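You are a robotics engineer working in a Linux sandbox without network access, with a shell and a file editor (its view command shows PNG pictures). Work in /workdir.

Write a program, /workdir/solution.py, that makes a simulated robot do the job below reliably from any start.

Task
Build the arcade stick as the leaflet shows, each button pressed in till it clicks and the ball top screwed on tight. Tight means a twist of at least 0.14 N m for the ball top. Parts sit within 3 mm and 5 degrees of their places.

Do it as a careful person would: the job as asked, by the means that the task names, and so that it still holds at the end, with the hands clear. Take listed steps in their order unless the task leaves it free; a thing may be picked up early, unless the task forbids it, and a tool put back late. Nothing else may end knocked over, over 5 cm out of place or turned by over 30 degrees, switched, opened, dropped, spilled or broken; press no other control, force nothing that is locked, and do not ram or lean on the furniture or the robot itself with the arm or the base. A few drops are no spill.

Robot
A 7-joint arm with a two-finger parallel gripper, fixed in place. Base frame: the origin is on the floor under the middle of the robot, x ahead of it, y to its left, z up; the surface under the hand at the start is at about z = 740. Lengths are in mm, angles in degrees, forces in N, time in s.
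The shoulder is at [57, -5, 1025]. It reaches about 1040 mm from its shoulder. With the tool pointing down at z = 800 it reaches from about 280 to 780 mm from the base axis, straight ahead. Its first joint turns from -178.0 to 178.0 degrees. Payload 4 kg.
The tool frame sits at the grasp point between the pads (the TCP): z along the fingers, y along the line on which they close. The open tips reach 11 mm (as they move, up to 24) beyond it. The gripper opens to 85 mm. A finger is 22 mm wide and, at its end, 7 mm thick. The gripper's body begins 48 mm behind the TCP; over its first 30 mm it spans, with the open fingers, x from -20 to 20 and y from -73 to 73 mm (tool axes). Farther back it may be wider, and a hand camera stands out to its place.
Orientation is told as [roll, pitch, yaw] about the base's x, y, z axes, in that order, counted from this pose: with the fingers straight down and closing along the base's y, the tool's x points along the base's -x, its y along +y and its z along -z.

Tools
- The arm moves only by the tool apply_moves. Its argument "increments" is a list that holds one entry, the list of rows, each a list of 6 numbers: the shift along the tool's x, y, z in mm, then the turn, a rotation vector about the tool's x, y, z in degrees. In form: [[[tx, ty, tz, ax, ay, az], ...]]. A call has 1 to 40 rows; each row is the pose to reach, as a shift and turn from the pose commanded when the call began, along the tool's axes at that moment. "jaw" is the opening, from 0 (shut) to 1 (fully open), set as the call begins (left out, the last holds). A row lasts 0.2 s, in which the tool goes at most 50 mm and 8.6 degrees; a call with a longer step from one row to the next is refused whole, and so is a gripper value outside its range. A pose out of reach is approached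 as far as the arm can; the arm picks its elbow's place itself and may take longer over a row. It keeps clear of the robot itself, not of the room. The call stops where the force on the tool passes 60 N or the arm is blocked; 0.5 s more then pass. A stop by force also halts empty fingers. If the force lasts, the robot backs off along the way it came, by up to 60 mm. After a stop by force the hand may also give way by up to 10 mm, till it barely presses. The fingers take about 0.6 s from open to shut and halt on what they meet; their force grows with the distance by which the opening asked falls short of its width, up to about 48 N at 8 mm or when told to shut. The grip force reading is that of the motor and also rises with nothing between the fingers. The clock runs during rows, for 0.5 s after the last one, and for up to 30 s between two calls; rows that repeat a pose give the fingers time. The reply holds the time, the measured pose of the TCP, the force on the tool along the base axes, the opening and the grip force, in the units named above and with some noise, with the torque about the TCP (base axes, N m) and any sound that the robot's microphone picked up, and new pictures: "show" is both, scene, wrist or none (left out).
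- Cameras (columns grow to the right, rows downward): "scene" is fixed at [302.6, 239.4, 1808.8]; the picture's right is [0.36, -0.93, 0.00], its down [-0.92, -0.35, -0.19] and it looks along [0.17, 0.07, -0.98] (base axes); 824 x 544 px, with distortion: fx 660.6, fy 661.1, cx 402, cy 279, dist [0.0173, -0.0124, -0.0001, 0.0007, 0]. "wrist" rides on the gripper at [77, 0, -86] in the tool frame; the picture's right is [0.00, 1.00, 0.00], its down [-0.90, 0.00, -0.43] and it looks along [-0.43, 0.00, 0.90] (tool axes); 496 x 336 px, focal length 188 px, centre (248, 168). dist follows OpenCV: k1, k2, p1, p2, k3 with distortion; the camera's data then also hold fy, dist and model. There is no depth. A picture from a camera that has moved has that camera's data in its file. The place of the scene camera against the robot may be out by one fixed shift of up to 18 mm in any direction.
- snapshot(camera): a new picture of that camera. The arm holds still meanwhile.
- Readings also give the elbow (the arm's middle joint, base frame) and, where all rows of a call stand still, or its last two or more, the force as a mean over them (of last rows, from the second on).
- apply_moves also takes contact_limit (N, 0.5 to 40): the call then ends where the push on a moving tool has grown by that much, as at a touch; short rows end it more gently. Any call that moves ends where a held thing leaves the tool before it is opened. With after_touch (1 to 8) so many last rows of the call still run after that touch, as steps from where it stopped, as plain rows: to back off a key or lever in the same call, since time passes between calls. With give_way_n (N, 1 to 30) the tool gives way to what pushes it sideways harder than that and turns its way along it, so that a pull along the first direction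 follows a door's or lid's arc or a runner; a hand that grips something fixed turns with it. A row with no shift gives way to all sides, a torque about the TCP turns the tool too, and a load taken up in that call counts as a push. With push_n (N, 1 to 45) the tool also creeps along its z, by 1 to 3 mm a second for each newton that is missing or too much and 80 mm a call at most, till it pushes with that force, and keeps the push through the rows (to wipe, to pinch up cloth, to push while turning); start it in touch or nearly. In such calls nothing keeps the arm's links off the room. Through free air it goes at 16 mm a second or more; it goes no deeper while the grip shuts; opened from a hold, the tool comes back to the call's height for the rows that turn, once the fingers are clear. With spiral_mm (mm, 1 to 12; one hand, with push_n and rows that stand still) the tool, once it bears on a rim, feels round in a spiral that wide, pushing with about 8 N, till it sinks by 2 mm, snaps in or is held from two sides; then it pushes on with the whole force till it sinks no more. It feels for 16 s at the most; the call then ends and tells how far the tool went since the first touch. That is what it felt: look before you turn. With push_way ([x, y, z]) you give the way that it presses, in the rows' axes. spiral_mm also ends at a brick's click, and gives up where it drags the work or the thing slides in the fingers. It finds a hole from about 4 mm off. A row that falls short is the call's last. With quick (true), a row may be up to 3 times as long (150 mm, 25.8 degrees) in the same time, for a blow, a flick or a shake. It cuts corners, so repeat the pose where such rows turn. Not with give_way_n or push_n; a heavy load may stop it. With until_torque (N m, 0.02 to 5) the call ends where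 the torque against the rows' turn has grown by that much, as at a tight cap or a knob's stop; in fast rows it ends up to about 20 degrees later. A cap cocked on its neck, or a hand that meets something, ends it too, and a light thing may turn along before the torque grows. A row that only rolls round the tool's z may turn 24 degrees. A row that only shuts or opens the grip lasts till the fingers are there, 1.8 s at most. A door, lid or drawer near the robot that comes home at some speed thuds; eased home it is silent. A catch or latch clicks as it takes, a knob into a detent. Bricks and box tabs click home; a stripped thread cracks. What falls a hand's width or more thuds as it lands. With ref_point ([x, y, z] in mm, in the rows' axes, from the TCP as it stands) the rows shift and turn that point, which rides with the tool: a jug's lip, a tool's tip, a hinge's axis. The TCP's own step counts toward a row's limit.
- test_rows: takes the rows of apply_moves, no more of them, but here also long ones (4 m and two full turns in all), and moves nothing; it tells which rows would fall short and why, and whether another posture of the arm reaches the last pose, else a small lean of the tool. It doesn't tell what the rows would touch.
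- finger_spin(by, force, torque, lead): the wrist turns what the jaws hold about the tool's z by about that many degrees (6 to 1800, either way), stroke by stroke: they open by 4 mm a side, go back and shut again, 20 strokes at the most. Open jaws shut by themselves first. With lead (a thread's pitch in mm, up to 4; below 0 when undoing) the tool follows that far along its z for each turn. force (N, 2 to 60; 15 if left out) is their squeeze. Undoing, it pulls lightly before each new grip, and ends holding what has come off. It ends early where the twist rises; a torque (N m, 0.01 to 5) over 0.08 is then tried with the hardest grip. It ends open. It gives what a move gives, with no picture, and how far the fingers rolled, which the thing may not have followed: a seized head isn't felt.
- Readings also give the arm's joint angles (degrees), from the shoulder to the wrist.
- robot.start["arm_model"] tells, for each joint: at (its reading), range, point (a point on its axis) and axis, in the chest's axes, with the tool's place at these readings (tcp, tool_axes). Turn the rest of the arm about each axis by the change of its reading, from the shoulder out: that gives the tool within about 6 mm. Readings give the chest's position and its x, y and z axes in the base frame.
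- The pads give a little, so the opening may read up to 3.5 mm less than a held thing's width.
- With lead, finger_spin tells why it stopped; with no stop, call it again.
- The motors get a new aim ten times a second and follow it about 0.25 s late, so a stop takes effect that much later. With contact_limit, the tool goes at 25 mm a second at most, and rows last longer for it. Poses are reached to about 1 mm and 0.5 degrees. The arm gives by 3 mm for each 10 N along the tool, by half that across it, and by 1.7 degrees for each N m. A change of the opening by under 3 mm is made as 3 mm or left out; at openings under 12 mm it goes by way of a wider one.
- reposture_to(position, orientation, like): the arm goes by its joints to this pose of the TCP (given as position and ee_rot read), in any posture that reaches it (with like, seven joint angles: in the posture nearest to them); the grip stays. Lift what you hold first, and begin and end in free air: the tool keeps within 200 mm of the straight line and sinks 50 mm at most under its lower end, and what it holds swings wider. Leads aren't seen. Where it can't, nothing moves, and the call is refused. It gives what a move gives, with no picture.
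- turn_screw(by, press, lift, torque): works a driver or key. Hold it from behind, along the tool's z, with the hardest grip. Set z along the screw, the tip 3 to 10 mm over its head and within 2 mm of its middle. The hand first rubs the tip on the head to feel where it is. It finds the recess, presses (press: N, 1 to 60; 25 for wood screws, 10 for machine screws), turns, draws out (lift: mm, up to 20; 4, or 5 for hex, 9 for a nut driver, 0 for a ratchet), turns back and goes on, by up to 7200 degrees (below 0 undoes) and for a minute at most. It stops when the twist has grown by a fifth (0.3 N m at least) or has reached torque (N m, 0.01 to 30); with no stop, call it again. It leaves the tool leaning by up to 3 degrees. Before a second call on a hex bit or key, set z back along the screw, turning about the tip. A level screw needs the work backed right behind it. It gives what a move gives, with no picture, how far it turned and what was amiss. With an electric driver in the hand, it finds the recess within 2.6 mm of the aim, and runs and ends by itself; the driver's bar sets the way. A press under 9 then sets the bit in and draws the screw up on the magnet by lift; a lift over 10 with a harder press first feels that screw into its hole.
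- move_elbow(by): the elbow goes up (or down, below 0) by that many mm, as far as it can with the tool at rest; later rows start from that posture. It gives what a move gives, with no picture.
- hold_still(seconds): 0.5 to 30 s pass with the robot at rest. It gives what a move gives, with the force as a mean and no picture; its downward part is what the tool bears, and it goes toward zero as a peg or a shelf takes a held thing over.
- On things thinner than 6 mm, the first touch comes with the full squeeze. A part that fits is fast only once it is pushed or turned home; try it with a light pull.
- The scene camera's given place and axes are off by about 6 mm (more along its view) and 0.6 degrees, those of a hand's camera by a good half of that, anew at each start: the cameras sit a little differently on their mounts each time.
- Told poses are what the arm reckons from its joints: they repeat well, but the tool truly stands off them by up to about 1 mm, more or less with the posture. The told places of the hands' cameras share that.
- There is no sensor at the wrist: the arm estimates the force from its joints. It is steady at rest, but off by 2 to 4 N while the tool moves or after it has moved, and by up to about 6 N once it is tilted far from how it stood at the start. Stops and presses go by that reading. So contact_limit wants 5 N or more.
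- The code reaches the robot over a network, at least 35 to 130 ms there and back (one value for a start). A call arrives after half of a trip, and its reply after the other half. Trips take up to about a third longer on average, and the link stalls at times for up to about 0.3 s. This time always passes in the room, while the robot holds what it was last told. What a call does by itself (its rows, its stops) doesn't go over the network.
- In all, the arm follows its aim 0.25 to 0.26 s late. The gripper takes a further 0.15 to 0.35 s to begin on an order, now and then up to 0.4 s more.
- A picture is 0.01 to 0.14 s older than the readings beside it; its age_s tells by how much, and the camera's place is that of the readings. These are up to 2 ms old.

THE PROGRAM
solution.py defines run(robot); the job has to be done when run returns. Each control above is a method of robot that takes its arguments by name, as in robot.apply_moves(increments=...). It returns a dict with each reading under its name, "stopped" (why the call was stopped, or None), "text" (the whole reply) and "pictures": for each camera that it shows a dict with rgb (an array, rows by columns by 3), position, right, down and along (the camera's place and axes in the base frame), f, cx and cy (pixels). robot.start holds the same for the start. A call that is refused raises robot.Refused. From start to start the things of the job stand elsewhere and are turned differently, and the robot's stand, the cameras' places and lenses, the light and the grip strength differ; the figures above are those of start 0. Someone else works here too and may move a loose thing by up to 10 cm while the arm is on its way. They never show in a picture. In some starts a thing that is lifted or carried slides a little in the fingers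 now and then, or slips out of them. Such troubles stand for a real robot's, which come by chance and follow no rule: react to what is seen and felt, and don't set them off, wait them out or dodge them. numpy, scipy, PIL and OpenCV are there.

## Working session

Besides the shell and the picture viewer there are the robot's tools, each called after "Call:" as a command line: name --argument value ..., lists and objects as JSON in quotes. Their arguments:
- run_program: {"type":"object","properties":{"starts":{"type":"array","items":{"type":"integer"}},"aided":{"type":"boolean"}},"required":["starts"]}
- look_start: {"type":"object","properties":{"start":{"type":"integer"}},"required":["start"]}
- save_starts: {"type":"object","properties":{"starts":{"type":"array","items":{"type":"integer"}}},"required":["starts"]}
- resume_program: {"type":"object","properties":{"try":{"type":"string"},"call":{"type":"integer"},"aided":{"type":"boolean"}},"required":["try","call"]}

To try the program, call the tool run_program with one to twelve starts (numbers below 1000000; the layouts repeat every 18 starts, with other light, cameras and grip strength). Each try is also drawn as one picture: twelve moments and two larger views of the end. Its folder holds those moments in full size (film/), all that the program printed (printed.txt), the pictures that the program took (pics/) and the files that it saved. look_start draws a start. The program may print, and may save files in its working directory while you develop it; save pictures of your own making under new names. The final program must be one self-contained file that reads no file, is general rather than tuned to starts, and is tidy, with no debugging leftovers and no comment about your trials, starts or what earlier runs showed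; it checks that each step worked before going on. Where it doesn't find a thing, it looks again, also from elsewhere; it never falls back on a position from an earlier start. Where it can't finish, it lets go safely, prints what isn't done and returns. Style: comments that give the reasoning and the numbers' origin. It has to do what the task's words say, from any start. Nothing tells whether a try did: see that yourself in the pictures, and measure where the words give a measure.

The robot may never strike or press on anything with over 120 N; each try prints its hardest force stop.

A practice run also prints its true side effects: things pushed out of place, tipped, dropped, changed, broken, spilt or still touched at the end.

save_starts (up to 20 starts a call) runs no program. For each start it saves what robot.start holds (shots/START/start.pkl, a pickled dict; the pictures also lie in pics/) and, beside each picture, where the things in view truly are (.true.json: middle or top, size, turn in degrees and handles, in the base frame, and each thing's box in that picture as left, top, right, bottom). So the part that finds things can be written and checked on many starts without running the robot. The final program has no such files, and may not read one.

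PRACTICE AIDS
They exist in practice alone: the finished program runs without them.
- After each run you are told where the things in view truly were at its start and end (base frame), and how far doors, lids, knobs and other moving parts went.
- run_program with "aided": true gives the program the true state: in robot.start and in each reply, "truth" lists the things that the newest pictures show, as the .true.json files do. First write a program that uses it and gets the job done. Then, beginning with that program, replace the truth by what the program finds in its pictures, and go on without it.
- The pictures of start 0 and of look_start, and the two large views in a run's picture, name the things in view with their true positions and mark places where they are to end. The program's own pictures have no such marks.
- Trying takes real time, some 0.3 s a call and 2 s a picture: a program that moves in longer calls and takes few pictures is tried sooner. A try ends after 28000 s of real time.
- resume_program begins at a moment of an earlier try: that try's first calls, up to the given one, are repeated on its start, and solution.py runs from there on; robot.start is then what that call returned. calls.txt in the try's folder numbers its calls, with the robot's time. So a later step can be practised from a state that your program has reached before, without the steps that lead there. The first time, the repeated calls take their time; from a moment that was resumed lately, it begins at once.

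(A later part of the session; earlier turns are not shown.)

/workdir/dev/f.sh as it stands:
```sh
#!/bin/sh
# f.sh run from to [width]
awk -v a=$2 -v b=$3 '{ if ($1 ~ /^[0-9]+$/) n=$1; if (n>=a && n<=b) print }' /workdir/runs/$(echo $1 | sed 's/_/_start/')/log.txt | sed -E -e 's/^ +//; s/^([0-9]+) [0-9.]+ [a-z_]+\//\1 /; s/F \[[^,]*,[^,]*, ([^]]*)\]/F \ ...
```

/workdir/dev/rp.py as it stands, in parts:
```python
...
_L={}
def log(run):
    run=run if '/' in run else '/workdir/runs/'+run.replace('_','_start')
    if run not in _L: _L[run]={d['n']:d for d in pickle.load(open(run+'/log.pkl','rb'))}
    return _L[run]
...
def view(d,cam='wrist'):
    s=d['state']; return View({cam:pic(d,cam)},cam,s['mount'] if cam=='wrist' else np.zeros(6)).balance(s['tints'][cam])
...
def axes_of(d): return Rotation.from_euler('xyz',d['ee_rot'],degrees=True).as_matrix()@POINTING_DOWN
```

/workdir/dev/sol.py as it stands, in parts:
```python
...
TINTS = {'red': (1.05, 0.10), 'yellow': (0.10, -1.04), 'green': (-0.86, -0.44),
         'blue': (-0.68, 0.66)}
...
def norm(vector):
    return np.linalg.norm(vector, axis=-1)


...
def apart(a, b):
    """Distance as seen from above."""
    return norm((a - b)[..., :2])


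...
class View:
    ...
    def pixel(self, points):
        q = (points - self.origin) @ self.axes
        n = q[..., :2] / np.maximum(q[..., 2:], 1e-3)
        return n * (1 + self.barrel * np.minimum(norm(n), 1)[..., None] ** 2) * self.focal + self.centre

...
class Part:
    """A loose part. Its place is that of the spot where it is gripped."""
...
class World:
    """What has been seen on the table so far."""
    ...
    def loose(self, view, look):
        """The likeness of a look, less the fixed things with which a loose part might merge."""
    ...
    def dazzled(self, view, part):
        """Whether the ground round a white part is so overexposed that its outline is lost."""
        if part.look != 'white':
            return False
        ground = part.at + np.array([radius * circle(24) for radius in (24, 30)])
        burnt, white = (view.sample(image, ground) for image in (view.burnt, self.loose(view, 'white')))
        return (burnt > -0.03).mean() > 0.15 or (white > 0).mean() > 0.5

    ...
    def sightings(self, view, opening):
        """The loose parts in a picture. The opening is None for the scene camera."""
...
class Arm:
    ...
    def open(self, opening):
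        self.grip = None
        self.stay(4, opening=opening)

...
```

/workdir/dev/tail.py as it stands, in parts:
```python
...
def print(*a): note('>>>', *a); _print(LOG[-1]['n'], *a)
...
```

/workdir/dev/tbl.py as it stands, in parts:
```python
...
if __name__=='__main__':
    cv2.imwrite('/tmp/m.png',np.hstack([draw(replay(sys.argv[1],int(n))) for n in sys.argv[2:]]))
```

Call:
run_program --starts '[1045,1047,216,219,222,224,226,229]' --aided true

```text
start 1045: the program ran to its end; ended at 1356 s after 481 calls; force stops 0; side effects: none; picture: runs/044_start1045/film.png
truly, at the start (base frame, mm): arcade stick case middle [431.0, 531.0, 784.0], turned -45.0 degrees; shaft sleeve middle [279.0, 863.0, 753.0], turned 99.0 degrees; dust washer middle [249.0, 799.0, 762.0], turned -42.0 degrees; red button middle [530.0, 641.0, 752.0], turned -122.0 degrees; yellow button middle [281.0, 447.0, 752.0], turned 67.0 degrees; green button middle [643.0, 247.0, 752.0], turned -95.0 degrees; blue button middle [662.0, 384.0, 752.0], turned -124.0 degrees; green button middle [691.0, 294.0, 752.0], turned -126.0 degrees; blue button middle [500.0, 264.0, 752.0], turned 87.0 degrees; red button middle [540.0, 350.0, 752.0], turned -85.0 degrees; yellow button middle [608.0, 418.0, 752.0], turned 4.0 degrees; white button middle [263.0, 655.0, 752.0], turned 40.0 degrees; white button middle [228.0, 612.0, 752.0], turned -154.0 degrees; white button middle [433.0, 792.0, 752.0], turned 94.0 degrees; ball top middle [200.0, 721.0, 757.0], turned 53.0 degrees
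truly, at the end (base frame, mm): arcade stick case middle [431.0, 529.0, 784.0], turned -45.0 degrees; dust washer middle [357.0, 585.0, 793.0], turned -55.0 degrees; red button middle [425.0, 540.0, 787.0], turned -112.0 degrees; yellow button middle [461.0, 524.0, 787.0], turned 4.0 degrees; green button middle [488.0, 497.0, 787.0], turned -13.0 degrees; blue button middle [511.0, 466.0, 787.0], turned 109.0 degrees; green button middle [396.0, 511.0, 787.0], turned -91.0 degrees; blue button middle [432.0, 494.0, 787.0], turned 60.0 degrees; red button middle [459.0, 467.0, 787.0], turned 14.0 degrees; yellow button middle [481.0, 436.0, 787.0], turned 12.0 degrees; white button middle [500.0, 562.0, 787.0], turned -5.0 degrees; white button middle [526.0, 535.0, 787.0], turned -154.0 degrees; white button middle [553.0, 508.0, 787.0], turned -30.0 degrees; ball top middle [358.0, 586.0, 836.0], turned 32.0 degrees; leaflet middle [687.0, 777.0, 873.0], turned -36.0 degrees; peg block middle [249.0, 799.0, 752.0], turned -42.0 degrees
71 button 3 (white): INJECTED drop at [-87.3 127.4   2.1]
242 button 7 (blue): INJECTED drop at [-176.2   -0.1   -4.5]
291 button 9 (blue): INJECTED drop at [-177.9  -12.1   -3.9]
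384 the sleeve: INJECTED drop at [-170.6   72.5   -2.6]
481 The arcade stick is built.

start 1047: the program ran to its end; ended at 1339 s after 446 calls; force stops 0; side effects: none; picture: runs/044_start1047/film.png
truly, at the start (base frame, mm): arcade stick case middle [499.0, 373.0, 784.0], turned 128.0 degrees; shaft sleeve middle [238.0, 693.0, 753.0], turned 21.0 degrees; dust washer middle [312.0, 601.0, 762.0], turned -40.0 degrees; red button middle [615.0, 207.0, 752.0], turned -107.0 degrees; yellow button middle [687.0, 182.0, 752.0], turned -124.0 degrees; green button middle [594.0, 111.0, 752.0], turned -73.0 degrees; blue button middle [644.0, 70.0, 752.0], turned -3.0 degrees; green button middle [429.0, 201.0, 752.0], turned 112.0 degrees; blue button middle [773.0, 152.0, 752.0], turned 6.0 degrees; red button middle [580.0, 2.0, 752.0], turned -77.0 degrees; yellow button middle [665.0, 253.0, 752.0], turned 88.0 degrees; white button middle [190.0, 604.0, 752.0], turned 37.0 degrees; white button middle [336.0, 277.0, 752.0], turned -34.0 degrees; white button middle [194.0, 529.0, 752.0], turned 58.0 degrees; ball top middle [255.0, 385.0, 757.0], turned -38.0 degrees
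truly, at the end (base frame, mm): arcade stick case middle [499.0, 373.0, 784.0], turned 128.0 degrees; dust washer middle [565.0, 308.0, 793.0], turned -71.0 degrees; red button middle [503.0, 361.0, 787.0], turned -37.0 degrees; yellow button middle [460.0, 471.0, 787.0], turned -49.0 degrees; green button middle [446.0, 412.0, 787.0], turned 23.0 degrees; blue button middle [427.0, 446.0, 787.0], turned 30.0 degrees; green button middle [536.0, 387.0, 787.0], turned 16.0 degrees; blue button middle [503.0, 408.0, 787.0], turned -3.0 degrees; red button middle [479.0, 438.0, 787.0], turned 10.0 degrees; yellow button middle [469.0, 382.0, 787.0], turned 103.0 degrees; white button middle [380.0, 409.0, 787.0], turned -82.0 degrees; white button middle [427.0, 349.0, 787.0], turned -36.0 degrees; white button middle [404.0, 379.0, 787.0], turned 81.0 degrees; ball top middle [565.0, 308.0, 836.0], turned -69.0 degrees; leaflet middle [743.0, 471.0, 873.0], turned -44.0 degrees; peg block middle [312.0, 601.0, 752.0], turned -40.0 degrees
52 button 3 (white): INJECTED drop at [ -89.8 -126.9   -3.6]
122 button 6 (green): INJECTED drop at [177.5  76.5   0.8]
152 button 7 (blue): INJECTED drop at [  63.5 -126.1   -1.6]
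164 RAKED blue [  34.2 -109.3  -35.4] tilt 84
174 RAKED blue [  23.5 -119.4  -35.4] tilt 84
179 button 7 (blue): the blue part lies where it can not be got at
190 RAKED blue [   2.2 -115.5  -32.9] tilt 0
197 button 7 (blue): the blue part lies where it can not be got at
208 RAKED blue [   2.8 -115.4  -32.9] tilt 0
221 button 7 (blue): the part slipped out of the fingers
356 the sleeve: INJECTED drop at [-169.2  -59.4   -0.3]
446 The arcade stick is built.

start 216: the program ran to its end; ended at 1474 s after 508 calls; force stops 1, the hardest at 60 N; side effects: none; picture: runs/044_start216/film.png
truly, at the start (base frame, mm): arcade stick case middle [431.0, 389.0, 784.0], turned -45.0 degrees; shaft sleeve middle [300.0, 571.0, 753.0], turned -16.0 degrees; dust washer middle [200.0, 605.0, 762.0], turned -34.0 degrees; red button middle [649.0, 252.0, 752.0], turned -152.0 degrees; yellow button middle [598.0, 150.0, 752.0], turned -161.0 degrees; green button middle [300.0, 298.0, 752.0], turned -178.0 degrees; blue button middle [610.0, 430.0, 752.0], turned -131.0 degrees; green button middle [710.0, 65.0, 752.0], turned 45.0 degrees; blue button middle [562.0, 228.0, 752.0], turned 105.0 degrees; red button middle [662.0, 90.0, 752.0], turned 37.0 degrees; yellow button middle [480.0, 170.0, 752.0], turned -42.0 degrees; white button middle [64.0, 520.0, 752.0], turned -131.0 degrees; white button middle [358.0, 666.0, 752.0], turned -122.0 degrees; white button middle [227.0, 373.0, 752.0], turned -79.0 degrees; ball top middle [267.0, 697.0, 757.0], turned -1.0 degrees
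truly, at the end (base frame, mm): arcade stick case middle [412.0, 416.0, 784.0], turned -49.0 degrees; shaft sleeve middle [343.0, 477.0, 805.0], turned -167.0 degrees; dust washer middle [343.0, 476.0, 793.0], turned -96.0 degrees; red button middle [408.0, 427.0, 787.0], turned -126.0 degrees; yellow button middle [456.0, 319.0, 787.0], turned -93.0 degrees; green button middle [467.0, 380.0, 787.0], turned 109.0 degrees; blue button middle [488.0, 347.0, 787.0], turned -70.0 degrees; green button middle [376.0, 400.0, 787.0], turned 89.0 degrees; blue button middle [411.0, 381.0, 787.0], turned 90.0 degrees; red button middle [435.0, 352.0, 787.0], turned -164.0 degrees; yellow button middle [442.0, 408.0, 787.0], turned -68.0 degrees; white button middle [533.0, 386.0, 787.0], turned 158.0 degrees; white button middle [508.0, 415.0, 787.0], turned -159.0 degrees; white button middle [483.0, 444.0, 787.0], turned -106.0 degrees; ball top middle [343.0, 477.0, 836.0], turned -19.0 degrees; peg block middle [200.0, 605.0, 752.0], turned -34.0 degrees
18 button 1 (white): INJECTED drop at [-177.4  -40.7   -5.9]
47 button 1 (white): the button does not go down into its hole
56 RAKED white [23.9 64.4  7.9] tilt 100
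71 button 1 (white): the fingers missed the white part
87 button 1 (white): the white part did not lie as it seemed to
126 button 1 (white): the button does not go down into its hole
167 button 2 (white): INJECTED drop at [ -76.7 -121.4   -3. ]
179 RAKED white [ -86.2 -139.9  -38.4] tilt 84
224 button 3 (white): INJECTED drop at [175.5 -41.5  -0.5]
398 the sleeve: INJECTED drop at [172.9  73.4  -6.4]
413 RAKED sleeve [177.3  67.3 -45.6] tilt 90
494 the ball top: the ball has come off
495 the ball top: the arm was stopped: stopped in row 2: the held thing left the tool; the commanded pose is now the measured one
508 The arcade stick is built.

start 219: the program ran to its end; ended at 1114 s after 380 calls; force stops 0; side effects: none; picture: runs/044_start219/film.png
truly, at the start (base frame, mm): arcade stick case middle [499.0, 374.0, 784.0], turned 128.0 degrees; shaft sleeve middle [237.0, 693.0, 753.0], turned 21.0 degrees; dust washer middle [312.0, 602.0, 762.0], turned -40.0 degrees; red button middle [615.0, 207.0, 752.0], turned -107.0 degrees; yellow button middle [686.0, 183.0, 752.0], turned -124.0 degrees; green button middle [594.0, 112.0, 752.0], turned -73.0 degrees; blue button middle [644.0, 70.0, 752.0], turned -3.0 degrees; green button middle [429.0, 201.0, 752.0], turned 112.0 degrees; blue button middle [773.0, 153.0, 752.0], turned 6.0 degrees; red button middle [580.0, 3.0, 752.0], turned -77.0 degrees; yellow button middle [665.0, 253.0, 752.0], turned 88.0 degrees; white button middle [190.0, 604.0, 752.0], turned 37.0 degrees; white button middle [336.0, 278.0, 752.0], turned -34.0 degrees; white button middle [194.0, 529.0, 752.0], turned 58.0 degrees; ball top middle [255.0, 385.0, 757.0], turned -38.0 degrees; peg block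 middle [312.0, 602.0, 752.0], turned -40.0 degrees
truly, at the end (base frame, mm): 
16 button 1 (white): INJECTED drop at [-170.5  -75.1   -3.6]
29 RAKED white [-168.9  -88.9  -41.8] tilt 138
44 button 1 (white): the part slipped out of the fingers
181 button 5 (yellow): INJECTED drop at [-169.1  -69.    -5.1]
248 button 6 (green): INJECTED drop at [  31.9 -120.     4.2]
297 RAKED green [  -9.5 -123.6  -35.4] tilt 84
308 RAKED green [ -18.6 -110.3  -35.4] tilt 84
321 RAKED green [ -25.3 -125.2  -35.4] tilt 84
326 button 8 (green): the green part lies where it can not be got at
334 button 8 (green): the green part lies where it can not be got at
341 button 8 (green): the green part lies where it can not be got at
348 button 8 (green): the green part lies where it can not be got at
355 button 8 (green): the green part lies where it can not be got at
362 button 8 (green): the green part lies where it can not be got at
369 button 8 (green): the green part lies where it can not be got at
378 button 8 (green): the green part lies where it can not be got at
378 Stopped: button 8 (green) failed 8 times.
380 Not done: button 8 (green), button 9 (blue), button 10 (red), button 11 (yellow), the sleeve, the washer, the ball top.

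start 222: the program ran to its end; ended at 1743 s after 650 calls; force stops 0; side effects: as button on the floor; picture: runs/044_start222/film.png
truly, at the start (base frame, mm): arcade stick case middle [546.0, 337.0, 784.0], turned 31.0 degrees; shaft sleeve middle [171.0, 512.0, 753.0], turned 98.0 degrees; dust washer middle [352.0, 539.0, 762.0], turned -51.0 degrees; red button middle [788.0, 337.0, 752.0], turned -27.0 degrees; yellow button middle [741.0, 195.0, 752.0], turned 128.0 degrees; green button middle [822.0, 220.0, 752.0], turned 70.0 degrees; blue button middle [704.0, 105.0, 752.0], turned -56.0 degrees; green button middle [555.0, 91.0, 752.0], turned 124.0 degrees; blue button middle [773.0, 141.0, 752.0], turned -41.0 degrees; red button middle [625.0, 144.0, 752.0], turned 83.0 degrees; yellow button middle [763.0, 60.0, 752.0], turned 72.0 degrees; white button middle [392.0, 656.0, 752.0], turned -70.0 degrees; white button middle [535.0, 572.0, 752.0], turned -74.0 degrees; white button middle [250.0, 423.0, 752.0], turned 16.0 degrees; ball top middle [196.0, 565.0, 757.0], turned -143.0 degrees
truly, at the end (base frame, mm): arcade stick case middle [546.0, 337.0, 784.0], turned 31.0 degrees; shaft sleeve middle [171.0, 512.0, 753.0], turned 98.0 degrees; dust washer middle [352.0, 539.0, 762.0], turned -51.0 degrees; red button middle [788.0, 337.0, 752.0], turned -27.0 degrees; yellow button middle [741.0, 195.0, 752.0], turned 128.0 degrees; green button middle [822.0, 220.0, 752.0], turned 70.0 degrees; blue button middle [704.0, 105.0, 752.0], turned -56.0 degrees; green button middle [555.0, 91.0, 752.0], turned 124.0 degrees; blue button middle [773.0, 141.0, 752.0], turned -41.0 degrees; red button middle [625.0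, 144.0, 752.0], turned 83.0 degrees; yellow button middle [763.0, 60.0, 752.0], turned 72.0 degrees; white button middle [530.0, 411.0, 787.0], turned -100.0 degrees; white button middle [353.0, -14.0, 13.0], turned 125.0 degrees; white button middle [563.0, 431.0, 787.0], turned -4.0 degrees; ball top middle [196.0, 565.0, 757.0], turned -143.0 degrees; leaflet middle [782.0, 574.0, 873.0], turned -39.0 degrees
17 button 1 (white): INJECTED drop at [-176.3  -22.1    2.5]
149 button 3 (white): no white part is to be seen
225 button 3 (white): no white part is to be seen
308 button 3 (white): no white part is to be seen
407 button 3 (white): no white part is to be seen
464 button 3 (white): the fingers missed the white part
544 button 3 (white): no white part is to be seen
606 button 3 (white): no white part is to be seen
648 button 3 (white): no white part is to be seen
648 Stopped: button 3 (white) failed 8 times.
650 Not done: button 3 (white), button 4 (red), button 5 (yellow), button 6 (green), button 7 (blue), button 8 (green), button 9 (blue), button 10 (red), button 11 (yellow), the sleeve, the washer, the ball top.

start 224: the program ran to its end; ended at 1684 s after 616 calls; force stops 1, the hardest at 60 N; side effects: none; picture: runs/044_start224/film.png
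truly, at the start (base frame, mm): arcade stick case middle [480.0, -80.0, 784.0], turned -90.0 degrees; shaft sleeve middle [596.0, 129.0, 753.0], turned 23.0 degrees; dust washer middle [473.0, 187.0, 762.0], turned -79.0 degrees; red button middle [556.0, -388.0, 752.0], turned -153.0 degrees; yellow button middle [394.0, -386.0, 752.0], turned -160.0 degrees; green button middle [330.0, -417.0, 752.0], turned 160.0 degrees; blue button middle [357.0, -502.0, 752.0], turned 114.0 degrees; green button middle [474.0, -295.0, 752.0], turned -71.0 degrees; blue button middle [482.0, -472.0, 752.0], turned 37.0 degrees; red button middle [624.0, -149.0, 752.0], turned -104.0 degrees; yellow button middle [335.0, -188.0, 752.0], turned 107.0 degrees; white button middle [649.0, -50.0, 752.0], turned -19.0 degrees; white button middle [688.0, 195.0, 752.0], turned -60.0 degrees; white button middle [351.0, 252.0, 752.0], turned 104.0 degrees; ball top middle [325.0, 137.0, 757.0], turned -101.0 degrees
truly, at the end (base frame, mm): arcade stick case middle [478.0, -81.0, 784.0], turned -90.0 degrees; shaft sleeve middle [467.0, 11.0, 805.0], turned 5.0 degrees; dust washer middle [466.0, 12.0, 793.0], turned -107.0 degrees; red button middle [454.0, -144.0, 787.0], turned -159.0 degrees; yellow button middle [496.0, -106.0, 787.0], turned -157.0 degrees; green button middle [440.0, -68.0, 787.0], turned -149.0 degrees; blue button middle [454.0, -106.0, 787.0], turned 134.0 degrees; green button middle [496.0, -144.0, 787.0], turned -96.0 degrees; blue button middle [489.0, -182.0, 787.0], turned -77.0 degrees; red button middle [482.0, -69.0, 787.0], turned -39.0 degrees; yellow button middle [447.0, -181.0, 787.0], turned -9.0 degrees; white button middle [550.0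, -106.0, 787.0], turned -154.0 degrees; white button middle [550.0, -144.0, 787.0], turned -139.0 degrees; white button middle [549.0, -182.0, 787.0], turned 116.0 degrees; ball top middle [467.0, 11.0, 836.0], turned -130.0 degrees; peg block middle [473.0, 187.0, 752.0], turned -79.0 degrees
22 button 1 (white): INJECTED drop at [-171.1  -30.4    3.5]
35 button 1 (white): the arm was stopped: stopped in row 1: the force on the tool passed its limit at 60 N (the readings are from after the stop); the commanded pose is now the measured one
59 button 1 (white): the button does not go down into its hole
68 RAKED white [25.4 64.8 10.2] tilt 77
83 button 1 (white): the white part did not lie as it seemed to
150 button 3 (white): INJECTED drop at [ 20.5 127.8   0.4]
162 RAKED white [-17.1 133.5 -38.4] tilt 84
173 button 3 (white): the fingers missed the white part
223 button 4 (red): INJECTED drop at [ -58.2 -120.1   -1.2]
298 button 4 (red): the button does not go down into its hole
342 button 5 (yellow): INJECTED drop at [  84.4 -127.2    2.5]
388 button 7 (blue): INJECTED drop at [174.7 -26.   -0.7]
504 RAKED yellow [ 143.5 -124.7  -35.4] tilt 84
616 The arcade stick is built.

start 226: the program ran to its end; ended at 1405 s after 512 calls; force stops 0; side effects: none; picture: runs/044_start226/film.png
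truly, at the start (base frame, mm): arcade stick case middle [474.0, 456.0, 784.0], turned -166.0 degrees; shaft sleeve middle [145.0, 691.0, 753.0], turned 61.0 degrees; dust washer middle [369.0, 740.0, 762.0], turned -49.0 degrees; red button middle [862.0, 285.0, 752.0], turned -69.0 degrees; yellow button middle [771.0, 161.0, 752.0], turned 176.0 degrees; green button middle [769.0, 471.0, 752.0], turned 40.0 degrees; blue button middle [711.0, 76.0, 752.0], turned 46.0 degrees; green button middle [791.0, 363.0, 752.0], turned -5.0 degrees; blue button middle [571.0, 227.0, 752.0], turned 50.0 degrees; red button middle [652.0, 123.0, 752.0], turned 2.0 degrees; yellow button middle [685.0, 373.0, 752.0], turned -159.0 degrees; white button middle [248.0, 667.0, 752.0], turned 43.0 degrees; white button middle [161.0, 774.0, 752.0], turned -99.0 degrees; white button middle [314.0, 595.0, 752.0], turned 92.0 degrees; ball top middle [236.0, 518.0, 757.0], turned -163.0 degrees
truly, at the end (base frame, mm): arcade stick case middle [474.0, 456.0, 784.0], turned -166.0 degrees; dust washer middle [560.0, 490.0, 793.0], turned -60.0 degrees; red button middle [407.0, 464.0, 787.0], turned -163.0 degrees; yellow button middle [369.0, 461.0, 787.0], turned 136.0 degrees; green button middle [418.0, 423.0, 787.0], turned 71.0 degrees; blue button middle [444.0, 473.0, 787.0], turned 107.0 degrees; green button middle [476.0, 496.0, 787.0], turned 32.0 degrees; blue button middle [379.0, 420.0, 787.0], turned 57.0 degrees; red button middle [487.0, 455.0, 787.0], turned 39.0 degrees; yellow button middle [454.0, 433.0, 787.0], turned -109.0 degrees; white button middle [468.0, 380.0, 787.0], turned 7.0 degrees; white button middle [431.0, 371.0, 787.0], turned -139.0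 degrees; white button middle [394.0, 362.0, 787.0], turned -82.0 degrees; ball top middle [560.0, 491.0, 836.0], turned 164.0 degrees; peg block middle [369.0, 740.0, 752.0], turned -49.0 degrees; leaflet middle [753.0, 709.0, 873.0], turned -44.0 degrees
17 button 1 (white): INJECTED drop at [ 30.2 119.3  -2.4]
79 button 3 (white): the button does not go down into its hole
90 RAKED white [100.3  73.4   1.8] tilt 176
159 button 4 (red): the fingers missed the red part
305 button 10 (red): INJECTED drop at [ -6.4 125.3  -7.9]
383 the ball top: INJECTED drop at [175.3 -39.1  -4.1]
464 the ball top: the ball part does not go in
512 The arcade stick is built.

start 229: the program ran to its end; ended at 1289 s after 547 calls; force stops 0; side effects: none; picture: runs/044_start229/film.png
truly, at the start (base frame, mm): arcade stick case middle [502.0, 460.0, 784.0], turned -45.0 degrees; shaft sleeve middle [177.0, 684.0, 753.0], turned -153.0 degrees; dust washer middle [314.0, 672.0, 762.0], turned -47.0 degrees; red button middle [678.0, 135.0, 752.0], turned -171.0 degrees; yellow button middle [612.0, 584.0, 752.0], turned 15.0 degrees; green button middle [490.0, 252.0, 752.0], turned 95.0 degrees; blue button middle [702.0, 71.0, 752.0], turned 49.0 degrees; green button middle [789.0, 315.0, 752.0], turned 146.0 degrees; blue button middle [670.0, 338.0, 752.0], turned 100.0 degrees; red button middle [574.0, 187.0, 752.0], turned 130.0 degrees; yellow button middle [662.0, 512.0, 752.0], turned -30.0 degrees; white button middle [543.0, 648.0, 752.0], turned -170.0 degrees; white button middle [422.0, 695.0, 752.0], turned 177.0 degrees; white button middle [304.0, 557.0, 752.0], turned 174.0 degrees; ball top middle [344.0, 757.0, 757.0], turned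 127.0 degrees; peg block middle [314.0, 672.0, 752.0], turned -47.0 degrees
truly, at the end (base frame, mm): arcade stick case middle [466.0, 466.0, 784.0], turned -45.0 degrees; shaft sleeve middle [393.0, 522.0, 805.0], turned -180.0 degrees; dust washer middle [361.0, 592.0, 753.0], turned -72.0 degrees; red button middle [494.0, 405.0, 787.0], turned 170.0 degrees; yellow button middle [496.0, 461.0, 787.0], turned -60.0 degrees; green button middle [523.0, 435.0, 787.0], turned 26.0 degrees; blue button middle [467.0, 432.0, 787.0], turned 59.0 degrees; green button middle [431.0, 448.0, 787.0], turned 166.0 degrees; blue button middle [546.0, 404.0, 787.0], turned 168.0 degrees; red button middle [460.0, 478.0, 787.0], turned 151.0 degrees; yellow button middle [517.0, 374.0, 787.0], turned 20.0 degrees; white button middle [534.0, 500.0, 787.0], turned -176.0 degrees; white button middle [561.0, 473.0, 787.0], turned 23.0 degrees; white button middle [588.0, 446.0, 787.0], turned 52.0 degrees; ball top middle [344.0, 757.0, 757.0], turned 127.0 degrees; peg block middle [314.0, 672.0, 752.0], turned -47.0 degrees
38 button 2 (white): INJECTED drop at [169.  -18.2   1.4]
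56 button 2 (white): the part slipped out of the fingers
123 button 3 (white): INJECTED drop at [-47.6 126.4   2.3]
196 button 4 (red): the part slipped out of the fingers
224 button 5 (yellow): the part slipped out of the fingers
376 the washer: the part slipped out of the fingers
405 the washer: no washer part is to be seen
431 the washer: no washer part is to be seen
454 the washer: no washer part is to be seen
478 the washer: no washer part is to be seen
502 the washer: no washer part is to be seen
526 the washer: no washer part is to be seen
545 the washer: no washer part is to be seen
545 Stopped: the washer failed 8 times.
547 Not done: the washer, the ball top.
```

```bash
cd /workdir && grep -n "60 N" runs/044_start216/log.txt | cut -c1-200; echo; sh dev/f.sh 044_224 22 70 175
```

```text
184:  126 393.5 mount_button/press/push/stay [458.1, 453.6, 835.9] F [1.7, -2.0, -0.8] w 0.0 q [-15, 67, 12, 62, -11] stopped in row 4: the force on the tool passed its limit at 60 N (the  {'the tool 

22 put_in/line_up/stay [446.7, 77.5, 808.7] F -1.5 w 41.5  
>>> button 1 (white): INJECTED drop at [-171.1  -30.4    3.5]
23 rise/go [446.5, 77.6, 849.3] F -1.4 w 41.5  
24 look [528.2, -63.5, 866.6] F -1.2 w 85.3  
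25 look [552.0, -105.3, 871.4] F -1.1 w 85.3  
SHOWS_BUTTON False (0, 'white')
26 examine/look [449.7, 90.7, 824.3] F -1.5 w 85.3  
27 examine/look [457.6, 112.5, 820.4] F -1.2 w 85.3  
28 examine/look [357.7, 109.6, 828.3] F -0.5 w 85.3  
FIT_PART white [357.1 103.4 753.2] [-0.3 -1.   0.1] views 1 misfit 0.48 lead 0.13 TRUE white button d=[ 1.9  5.6 -0.2] tilt 82 yaw -22.0
29 examine/look [367.5, 124.4, 819.1] F -1.0 w 85.3  
FIT_PART white [360.5 115.4 749.9] [ 0.   0.7 -0.7] views 2 misfit 0.72 lead 0.07 TRUE white button d=[-1.5 -6.4  3.1] tilt 82 yaw -22.0
30 examine/look [360.7, 115.4, 820.0] F -2.7 w 85.3  
FIT_PART white [360.4 115.5 749.9] [ 0.   0.7 -0.7] views 3 misfit 0.72 lead 0.06 TRUE white button d=[-1.4 -6.5  3.1] tilt 82 yaw -22.0
31 examine/look [368.7, 93.5, 816.2] F -0.7 w 85.3  
FIT_PART white [360.7 115.2 749.9] [ 0.1  0.7 -0.7] views 4 misfit 0.75 lead 0.08 TRUE white button d=[-1.7 -6.2  3.1] tilt 82 yaw -22.0
ASIDE white [-195.3 -120.   -41.8] tilt 138 dir 175 r 322
32 grip/close_on/travel [359.9, 109.2, 826.9] F -2.5 w 70.4  
LOOK_AGAIN white [360.6 114.8 749.9] TRUE white button d=[-1.6 -5.8  3.1] tilt 82 yaw -22.0
33 grip/close_on/go [359.9, 109.0, 817.0] F -1.9 w 41.1  
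34 close_on/feel/go [360.6, 109.3, 781.7] F -1.9 w 41.1  
35 grip/close_on/stay [362.0, 110.6, 788.3] F 1.2 w 19.7 the force on the tool passed its limit at 60 N (the  
>>> button 1 (white): the arm was stopped: the force on the tool passed its limit at 60 N (the readings are from after the stop)
36 rise/go [360.4, 109.4, 824.6] F -1.6 w 21.8  
37 look [360.8, 109.2, 824.3] F -1.5 w 21.8  {'out of reach, approached as far as the arm can': 'row 1'}
38 look [552.5, -105.9, 870.5] F -1.9 w 85.3  
SHOWS_BUTTON False (0, 'white')
39 examine/look [360.8, 115.0, 818.0] F -0.4 w 85.3  
FIT_PART white [359.6 112.2 758.7] [0. 0. 1.] views 1 misfit 0.59 lead 0.00 TRUE white button d=[-0.6 -1.2 -5.7] tilt 82 yaw -19.0
40 examine/look [375.3, 130.1, 823.4] F -1.3 w 85.3  
FIT_PART white [359.9 116.8 749.9] [-0.1  0.7 -0.7] views 2 misfit 0.75 lead 0.06 TRUE white button d=[-0.9 -5.8  3.1] tilt 82 yaw -19.0
41 examine/look [359.9, 116.5, 819.1] F -0.9 w 85.3  
FIT_PART white [357.9 104.4 753.2] [-0.2 -1.   0.1] views 3 misfit 0.74 lead 0.01 TRUE white button d=[ 1.1  6.6 -0.2] tilt 82 yaw -19.0
FIT_PART white [359.6 112.1 758.7] [0. 0. 1.] views 2 misfit 0.60 lead 0.04 TRUE white button d=[-0.6 -1.1 -5.7] tilt 82 yaw -19.0
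42 examine/look [359.8, 116.5, 819.0] F -1.3 w 85.3  {'out of reach, approached as far as the arm can': 'row 1'}
43 examine/look [372.6, 95.3, 859.2] F -2.0 w 85.3  
44 examine/look [373.9, 92.3, 824.0] F -0.6 w 85.3  
FIT_PART white [359.6 111.9 758.7] [0. 0. 1.] views 3 misfit 1.66 lead 0.06 TRUE white button d=[-0.6 -0.9 -5.7] tilt 82 yaw -19.0
FIT_PART white [359.6 112.1 758.7] [0. 0. 1.] views 2 misfit 0.60 lead 0.04 TRUE white button d=[-0.6 -1.1 -5.7] tilt 82 yaw -19.0
45 grip/close_on/travel [362.0, 111.6, 822.4] F -1.3 w 70.4  
LOOK_AGAIN white [359.6 112.1 758.7] TRUE white button d=[-0.6 -1.1 -5.7] tilt 82 yaw -19.0
46 grip/close_on/go [361.4, 111.3, 812.2] F -0.5 w 41.1  
47 close_on/feel/go [360.8, 111.9, 777.4] F 0.0 w 41.1  
48 grip/close_on/stay [361.0, 111.4, 777.4] F -1.3 w 27.2  
49 grip/rise/go [360.7, 111.8, 797.7] F -1.5 w 27.2  
GRIP white r 320 [-45.   -3.5  -3.5]
50 line_up/line_up/travel [529.6, -100.6, 843.0] F -1.6 w 27.2  
TRACK_CASE [480.5 -80.3 791.6 -90.1] [0.1 0.  0.  0. ] 
LINE_UP Held(kind='white', at=array([ 0.1,  0. , 18.7]), axis=array([-0.1, -0. , -1. ])) [ 1.6 -0.1 -5.1] HELD [ 528.1 -100.2  824.3] TRUE white button d=[-0.1  0.2 -6.3] tilt
51 put_in/travel [553.9, -105.6, 836.8] F -1.7 w 27.2  
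52 put_in/feel/go [553.4, -105.7, 825.8] F -0.3 w 27.2 TOUCH
53 let_go/open/stay [554.0, -104.9, 826.0] F -0.7 w 33.3  
54 let_go/rise/go [554.4, -105.4, 855.9] F -1.1 w 33.3  
55 press/travel [552.6, -104.6, 848.1] F -1.4 w 33.3  
56 press/stay [552.7, -104.6, 848.2] F -1.5 w 0.0  
57 press/feel/go [553.3, -106.2, 839.4] F 0.3 w 0.0 TOUCH
58 press/push/stay [554.3, -102.2, 838.8] F 6.7 w 0.0  {'the tool went since the first touch': [1.9, 3.4, 1.0]}
59 press/push/stay [555.4, -101.9, 838.8] F 7.3 w 0.0  {'the tool went since the first touch': [1.1, 0.6, 0.0]}
>>> button 1 (white): the button does not go down into its hole
60 rise/go [555.1, -102.1, 874.4] F -1.6 w 0.0  
61 examine/look [552.9, -105.8, 868.9] F -0.4 w 85.3  
FIT_PART white [ 547.2 -106.3  805.2] [-1.  -0.3  0.1] views 1 misfit 0.54 lead 0.08 TRUE white button d=[ 4.8  2.3 -5.2] tilt 108 yaw 24.0
62 examine/look [567.7, -93.4, 871.2] F 0.0 w 85.3  
63 examine/look [547.5, -106.4, 875.8] F -1.5 w 85.3  
FIT_PART white [ 545.2 -105.8  801.8] [-0.9 -0.3  0.2] views 2 misfit 0.61 lead 0.06 TRUE white button d=[ 6.8  1.8 -1.8] tilt 108 yaw 24.0
64 examine/look [540.3, -129.5, 867.8] F -1.3 w 85.3  
FIT_PART white [ 552.8 -110.5  798.4] [ 0.1 -0.9 -0.3] views 3 misfit 0.59 lead 0.23 TRUE white button d=[-0.8  6.5  1.6] tilt 108 yaw 24.0
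FIT_PART white [ 545.2 -105.8  801.8] [-0.9 -0.3  0.2] views 2 misfit 0.61 lead 0.06 TRUE white button d=[ 6.8  1.8 -1.8] tilt 108 yaw 24.0
ASIDE white [25.4 64.8 10.2] tilt 77 dir 288 r 497
65 rake/rake/travel [548.2, -104.1, 869.1] F 0.0 w 0.0  
66 rake/feel/go [548.5, -103.3, 840.8] F 3.3 w 0.0  
67 rake/feel/go [588.3, -102.9, 838.9] F -0.9 w 0.0  
68 rake/rise/go [588.3, -102.8, 868.9] F 0.3 w 0.0  
>>> RAKED white [25.4 64.8 10.2] tilt 77
69 examine/look [569.4, -105.5, 871.0] F -2.1 w 85.3  
FIT_PART white [ 547.5 -106.5  805.2] [-1.  -0.3  0.1] views 1 misfit 0.54 lead 0.07 TRUE white button d=[ 4.5  2.5 -5.2] tilt 108 yaw 27.0
70 examine/look [567.4, -93.5, 869.7] F -1.6 w 85.3  
```

```bash
cd /workdir && sh dev/f.sh 044_216 486 497 220;  grep -n "passed its limit" runs/044_start216/log.txt | cut -c1-250; grep TRACK_CASE runs/044_start216/log.txt | cut -c1-70
```

```text
486 line_up/line_up/travel [308.1, 447.9, 874.9] F -1.8 w 34.1  
TRACK_CASE [396.7 411.5 792.2 -44.6] [-0.3 -0.1  0.  -0.1] 
LINE_UP Held(kind='ball', at=array([-0.4, -0. , 16.6]), axis=array([ 0., -0., -1.])) [-7.9 -0.1  0.3] HELD [307.9 447.7 858.3] TRUE ball top d=[0.1 0.3 0.7] tilt 0 yaw -18.0
487 put_in/travel [308.2, 448.1, 875.3] F -1.2 w 34.1  {'out of reach, approached as far as the arm can': 'row 1'}
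488 put_in/travel [323.1, 467.8, 869.8] F -2.4 w 34.1  
489 put_in/feel/go [322.6, 468.1, 858.1] F 3.3 w 34.1  
490 push/stay [322.6, 468.0, 858.0] F 8.8 w 34.1  
491 go [322.7, 468.4, 857.7] F 7.0 w 34.1  
492 1300.8 mount_ball [322.8, 468.5, 856.5] F -0.9 w 48.7  {'fingers rolled': 780.0}
493 1360.8 mount_ball [322.7, 468.8, 856.5] F 0.1 w 49.3  {'fingers rolled': 540.0}
494 1378.8 mount_ball [317.1, 468.1, 852.1] F -1.0 w 0.0 the grip shut on nothing {'fingers rolled': 0.0}
>>> the ball top: the ball has come off
495 rise/go [316.5, 467.9, 892.3] F -4.1 w 0.0 the held thing left the tool
>>> the ball top: the arm was stopped: the held thing left the tool
496 rise/go [316.5, 467.8, 932.8] F -2.3 w 0.0  
497 ball_height/look_at_shaft/travel [316.5, 467.9, 932.3] F -1.0 w 0.0  {'out of reach, approached as far as the arm can': 'row 1'}
184:  126 393.5 mount_button/press/push/stay [458.1, 453.6, 835.9] F [1.7, -2.0, -0.8] w 0.0 q [-15, 67, 12, 62, -11] stopped in row 4: the force on the tool passed its limit at 60 N (the  {'the tool went since the first touch': [-0.7, 5.0, -0.2]}
TRACK_CASE [396.9 411.7 792.2 -44.4] [ 0.8 -0.8  0.   0.2] [([396.0, 4
TRACK_CASE [396.7 411.4 792.2 -44.5] [-0.1 -0.3  0.  -0.1] [([396.0, 4
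TRACK_CASE [396.5 411.6 792.2 -44.5] [-0.3  0.2  0.  -0. ] [([396.0, 4
TRACK_CASE [396.6 411.4 792.2 -44.5] [ 0.1 -0.3  0.   0. ] [([396.0, 4
TRACK_CASE [395.9 411.3 792.2 -44.6] [-0.7 -0.   0.  -0.1] [([396.0, 4
TRACK_CASE [396.3 410.9 792.2 -44.5] [ 0.3 -0.5  0.   0.1] [([396.0, 4
TRACK_CASE [396.5 412.1 792.2 -44.6] [ 0.2  1.3  0.  -0.1] [([396.0, 4
TRACK_CASE [395.8 410.6 792.2 -44.6] [-0.6 -1.5  0.  -0. ] [([396.0, 4
TRACK_CASE [395.5 410.6 792.2 -44.6] [-0.3 -0.   0.  -0. ] [([396.0, 4
TRACK_CASE [395.5 410.8 792.2 -44.5] [-0.   0.2  0.   0.1] [([396.0, 4
TRACK_CASE [396.2 411.3 792.2 -44.7] [ 0.8  0.4  0.  -0.2] [([396.0, 4
TRACK_CASE [395.9 411.  792.2 -44.6] [-0.4 -0.3  0.   0. ] [([396.0, 4
TRACK_CASE [395.9 411.6 792.2 -44.8] [ 0.1  0.6  0.  -0.2] [([396.0, 4
TRACK_CASE [395.2 410.5 792.2 -44.2] [-0.7 -1.1  0.   0.6] [([396.0, 4
TRACK_CASE [397.  411.4 792.2 -44.5] [ 1.7  0.9  0.  -0.3] [([396.0, 4
TRACK_CASE [396.6 411.7 792.2 -44.6] [-0.4  0.3  0.  -0.1] [([396.0, 4
TRACK_CASE [397.  411.6 792.2 -44.5] [ 0.4 -0.1  0.   0.1] [([396.0, 4
TRACK_CASE [396.8 411.6 792.2 -44.6] [-0.2 -0.1  0.  -0.1] [([396.0, 4
TRACK_CASE [396.9 411.6 792.2 -44.5] [0.2 0.1 0.  0.1] [([396.0, 412.0
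TRACK_CASE [396.7 411.5 792.2 -44.6] [-0.3 -0.1  0.  -0.1] [([396.0, 4
TRACK_CASE None None [([412.0, 416.0, 784.0], -49.0)]
TRACK_CASE [413.5 415.2 792.2 -48.8] [ 2.2 -1.6  0.  -0.3] [([412.0, 4
TRACK_CASE [413.4 414.7 792.2 -48.8] [-0.2 -0.5  0.  -0. ] [([412.0, 4
```

```bash
cd /workdir && sh dev/f.sh 044_216 18 47 175 | grep -E "FIT|ASIDE|>>>|GRIP|w 2"; echo; sh dev/f.sh 044_226 17 79 175 | grep -E "FIT|ASIDE|>>>|GRIP"; cat > dev/masks.py <<'EOF'
# masks.py look run:n ... -> /tmp/m.png
from rp import *
look=sys.argv[1]; out=[]
for a in sys.argv[2:]:
    run,n=a.split(':'); d=log(run)[int(n)]; v=view(d)
    T=min([np.array(t['centre'],float) for t in d['truth'] if look in t['name']],key=lambda c:norm(v.pixel(c)-(248,140)))
    w=World(d['state']['case']); w.filled=d['state']['filled']; w.dropped=d['state']['dropped']
    im=w.loose(v,look); x,y=v.pixel(T).round().astype(int); r=30; y=max(y,r)
    A=cv2.resize(v.rgb[y-r:y+r,x-r:x+r].astype(np.uint8),(180,180),interpolation=cv2.INTER_NEAREST).copy()
    B=np.dstack([cv2.resize(((im>0)*255).astype(np.uint8)[y-r:y+r,x-r:x+r],(180,180),interpolation=cv2.INTER_NEAREST)]*3)
    cv2.putText(A,a,(2,12),0,.42,(255,0,0),1); out.append(np.vstack([A,B]))
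while len(out)%7: out.append(out[0]*0)
cv2.imwrite('/tmp/m.png',np.vstack([np.hstack(out[i:i+7]) for i in range(0,len(out),7)])[...,::-1])
EOF
./py dev/masks.py white 044_224:26 044_224:28 044_224:29 044_224:30 044_224:31 044_224:39 044_224:40 044_216:22 044_216:23 044_216:24 044_216:25 044_226:21 044_226:22 044_226:23
```

```text
>>> button 1 (white): INJECTED drop at [-177.4  -40.7   -5.9]
FIT_PART white [253.6 503.6 750.4] [ 0.6  0.3 -0.7] views 1 misfit 0.69 lead 0.04 TRUE white button d=[-3.6 -2.6  2.6] tilt 82 yaw 34.0
FIT_PART white [247.8 501.6 759.3] [0. 0. 1.] views 2 misfit 0.95 lead 0.00 TRUE white button d=[ 2.2 -0.6 -6.3] tilt 82 yaw 34.0
31 grip/close_on/stay [246.9, 503.0, 778.2] F -1.0 w 26.0  
32 grip/rise/go [246.5, 502.4, 798.2] F -2.6 w 26.0  
GRIP white r 536 [60.   4.3 -2.5]
33 line_up/line_up/travel [446.9, 430.0, 843.2] F -1.3 w 26.0  
34 put_in/travel [466.1, 446.5, 837.1] F -2.0 w 26.0  
35 put_in/feel/go [467.0, 447.4, 827.8] F -1.1 w 26.0 TOUCH
36 put_in/push/stay [468.0, 448.5, 826.8] F 5.8 w 26.0  {'the tool went since the first touch': [1.1, 1.0, -1.0]}
37 put_in/go [467.6, 440.5, 840.9] F -2.5 w 26.0  
38 line_up/line_up/travel [448.2, 430.4, 844.8] F -1.2 w 26.0  
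39 put_in/travel [466.7, 446.3, 837.9] F -3.9 w 26.0  
40 put_in/feel/go [467.2, 447.3, 827.0] F -1.0 w 26.0 TOUCH
>>> button 1 (white): the button does not go down into its hole

>>> button 1 (white): INJECTED drop at [ 30.2 119.3  -2.4]
FIT_PART white [247.5 666.3 757.1] [0. 0. 1.] views 1 misfit 0.28 lead 0.28 TRUE white button d=[ 0.5  0.7 -5.1] tilt 0 yaw 43.0
GRIP white r 692 [-0.  0.  0.]
FIT_PART white [160.7 774.1 757.1] [0. 0. 1.] views 1 misfit 0.10 lead 0.33 TRUE white button d=[ 0.3 -0.1 -5.1] tilt 0 yaw -99.0
GRIP white r 781 [ 0. -0. 15.]
FIT_PART white [509.6 333.9 757.1] [0. 0. 1.] views 1 misfit 0.72 lead 0.05 TRUE white button d=[ 3.4  0.1 -4.1] tilt 82 yaw -175.0
FIT_PART white [509.9 334.1 757.1] [0. 0. 1.] views 2 misfit 0.76 lead 0.07 TRUE white button d=[ 3.1 -0.1 -4.1] tilt 82 yaw -175.0
FIT_PART white [510.9 333.7 757.1] [0. 0. 1.] views 3 misfit 0.84 lead 0.14 TRUE white button d=[ 2.1  0.3 -4.1] tilt 82 yaw -175.0
GRIP white r 561 [60.  -8.7  5. ]
>>> button 3 (white): the button does not go down into its holeTraceback (most recent call last):
  File "/workdir/dev/masks.py", line 5, in <module>
    run,n=a.split(':'); d=log(run)[int(n)]; v=view(d)
                                              ~~~~^^^
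  File "/workdir/dev/rp.py", line 12, in view
    s=d['state']; return View({cam:pic(d,cam)},cam,s['mount'] if cam=='wrist' else np.zeros(6)).balance(s['tints'][cam])
      ~^^^^^^^^^
KeyError: 'state'
```

```bash
cd /workdir && A=$(sh dev/f.sh 044_216 18 30 | grep -E "examine/look|close_on/travel" | awk '{printf "044_216:%s ", $1}'); B=$(sh dev/f.sh 044_226 55 72 | grep -E "examine/look" | awk '{printf "044_226:%s ", $1}'); echo $A $B; ./py dev/masks.py white 044_224:28 044_224:29 044_224:30 044_224:31 044_224:39 044_224:40 $A $B
```

```text
044_216:22 044_216:23 044_216:24 044_216:25 044_216:26 044_216:27 044_216:28 044_226:58 044_226:59 044_226:60 044_226:61 044_226:62 044_226:63Traceback (most recent call last):
  File "/workdir/dev/masks.py", line 5, in <module>
    run,n=a.split(':'); d=log(run)[int(n)]; v=view(d)
                                              ~~~~^^^
  File "/workdir/dev/rp.py", line 12, in view
    s=d['state']; return View({cam:pic(d,cam)},cam,s['mount'] if cam=='wrist' else np.zeros(6)).balance(s['tints'][cam])
      ~^^^^^^^^^
KeyError: 'state'
```

View /tmp/m.png

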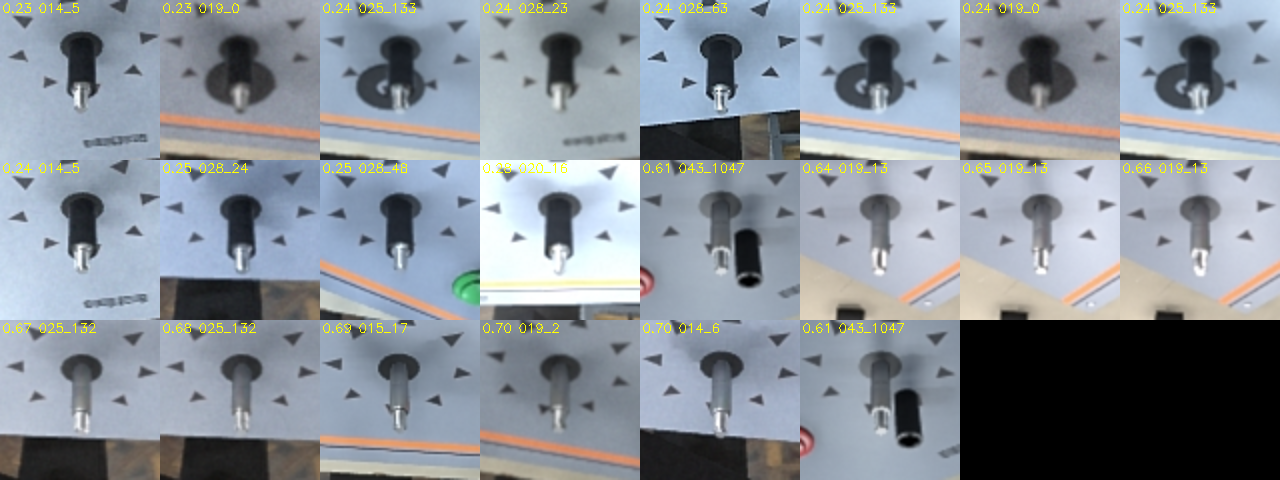

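```bash
cd /workdir && sed -i "s/d=log(run)\[int(n)\]; v=view(d)/d=log(run)[int(n)]\n    if 'state' not in d: continue\n    v=view(d)/" dev/masks.py && ./py dev/masks.py white 044_224:28 044_224:29 044_224:30 044_224:31 044_224:39 044_224:40 044_216:22 044_216:23 044_216:24 044_216:25 044_216:26 044_216:27 044_216:28 044_226:58 044_226:59 044_226:60 044_226:61 044_226:62 044_226:63
```

```text
(no output)
```

View /tmp/m.png

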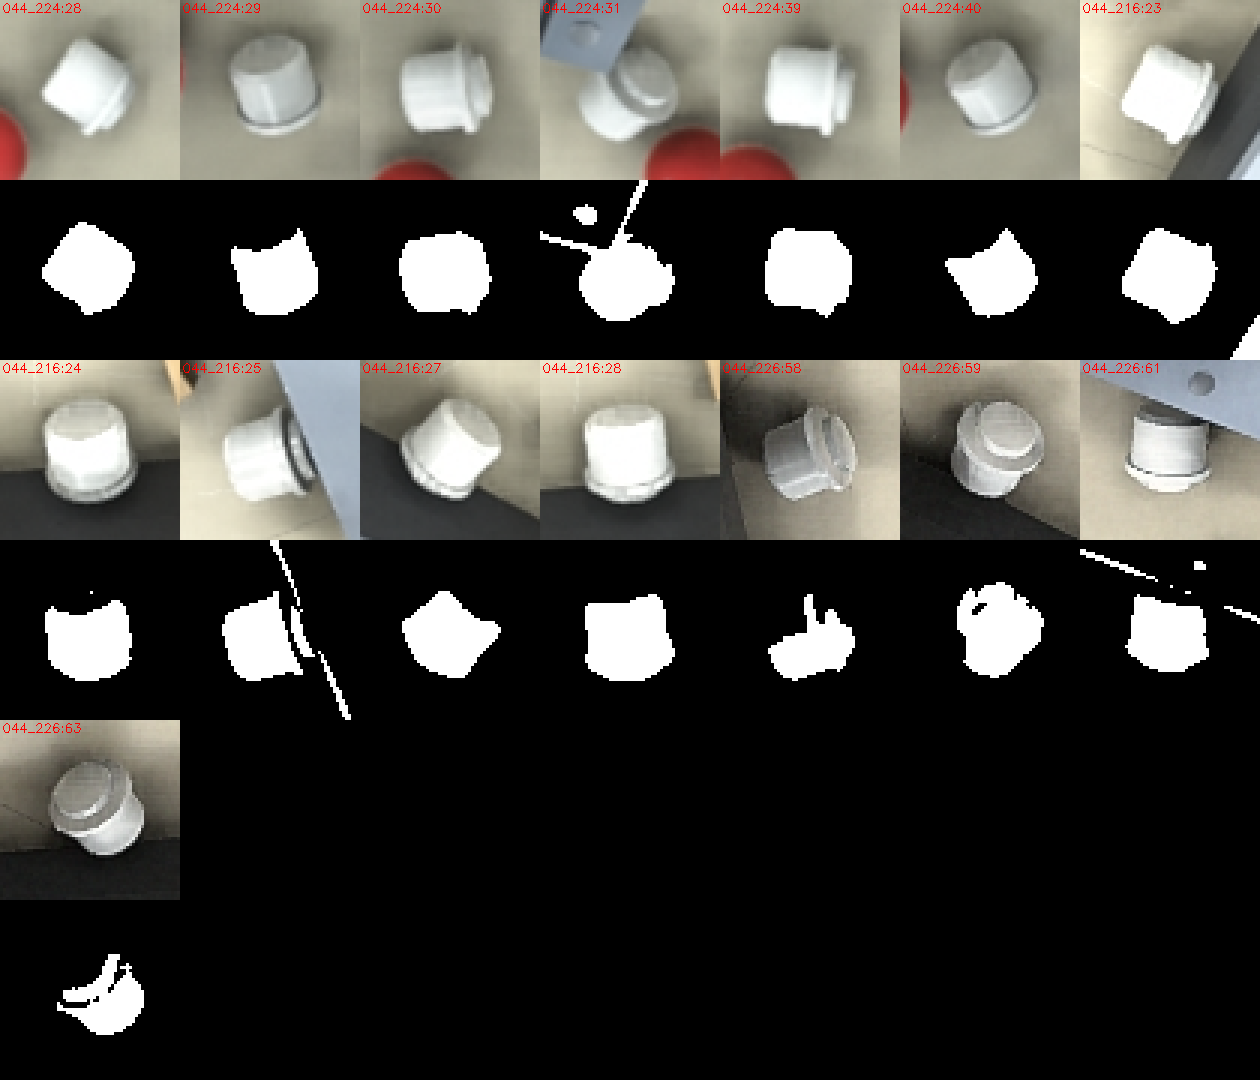

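```bash
cd /workdir && cat > dev/wset.py <<'EOF'
# collects sequences of close views of white buttons with their truth
from rp import *
import rp, glob
seqs=[]
for f in sorted(glob.glob('/workdir/runs/*/log.pkl')):
    if f[14:17]<'014': continue
    run=f[:-8]; rp._L.clear()
    try: L=log(run)
    except Exception: continue
    cur=None
    for n,d in L.items():
        if 'examine' not in d['tag']: cur=None; continue
        if 'state' not in d or 'wrist' not in d.get('pictures',{}) or not d.get('truth') or 'from_above' in d['tag']: continue
        ax=axes_of(d); tgt=np.array(d['position'])+70*ax[:,2]
        ts=[t for t in d['truth'] if t['name']=='white button' and norm(np.cross(np.array(t['centre'])-d['position'],ax[:,2]))<22 and not 786<t['centre'][2]<790]
        if not ts: cur=None; continue
        t=ts[0]; T=np.array(t['centre'],float)
        if cur is None or norm(cur['T']-T)>2 or cur['n']>=4: cur=dict(run=run[14:],first=n,T=T,tilt=t['tilt'],n=0,parts=[],crops=[]); seqs.append(cur)
        cur['n']+=1
        try: v=view(d)
        except Exception: continue
        s=d['state']; w=World(s['case']); w.wanted={'white'}; w.filled=s['filled']; w.dropped=set(TINTS)|({'white'} if T[2]>780 else set()); w.leaflet=s['leaflet']
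        if w.dazzled(v,Part('white',T,0,[])): continue
        S=[p for p in w.sightings(v,85) if apart(p.at,T)<25]
        if S: cur['parts'].append(S[0]); cur['crops'].append(({'wrist':d['pictures']['wrist']},s))
seqs=[s for s in seqs if s['parts']]
pickle.dump(seqs,open('/tmp/wset.pkl','wb'))
import collections; print(len(seqs),collections.Counter((round(s['tilt']/10)*10,s['T'][2]>780) for s in seqs))
EOF
timeout 570 ./py dev/wset.py
```

```text
368 Counter({(0, np.False_): 281, (80, np.False_): 34, (0, np.True_): 30, (140, np.False_): 6, (180, np.True_): 4, (10, np.True_): 3, (180, np.False_): 3, (110, np.True_): 3, (80, np.True_): 1, (100, np.True_): 1, (120, np.True_): 1, (40, np.True_): 1})
```

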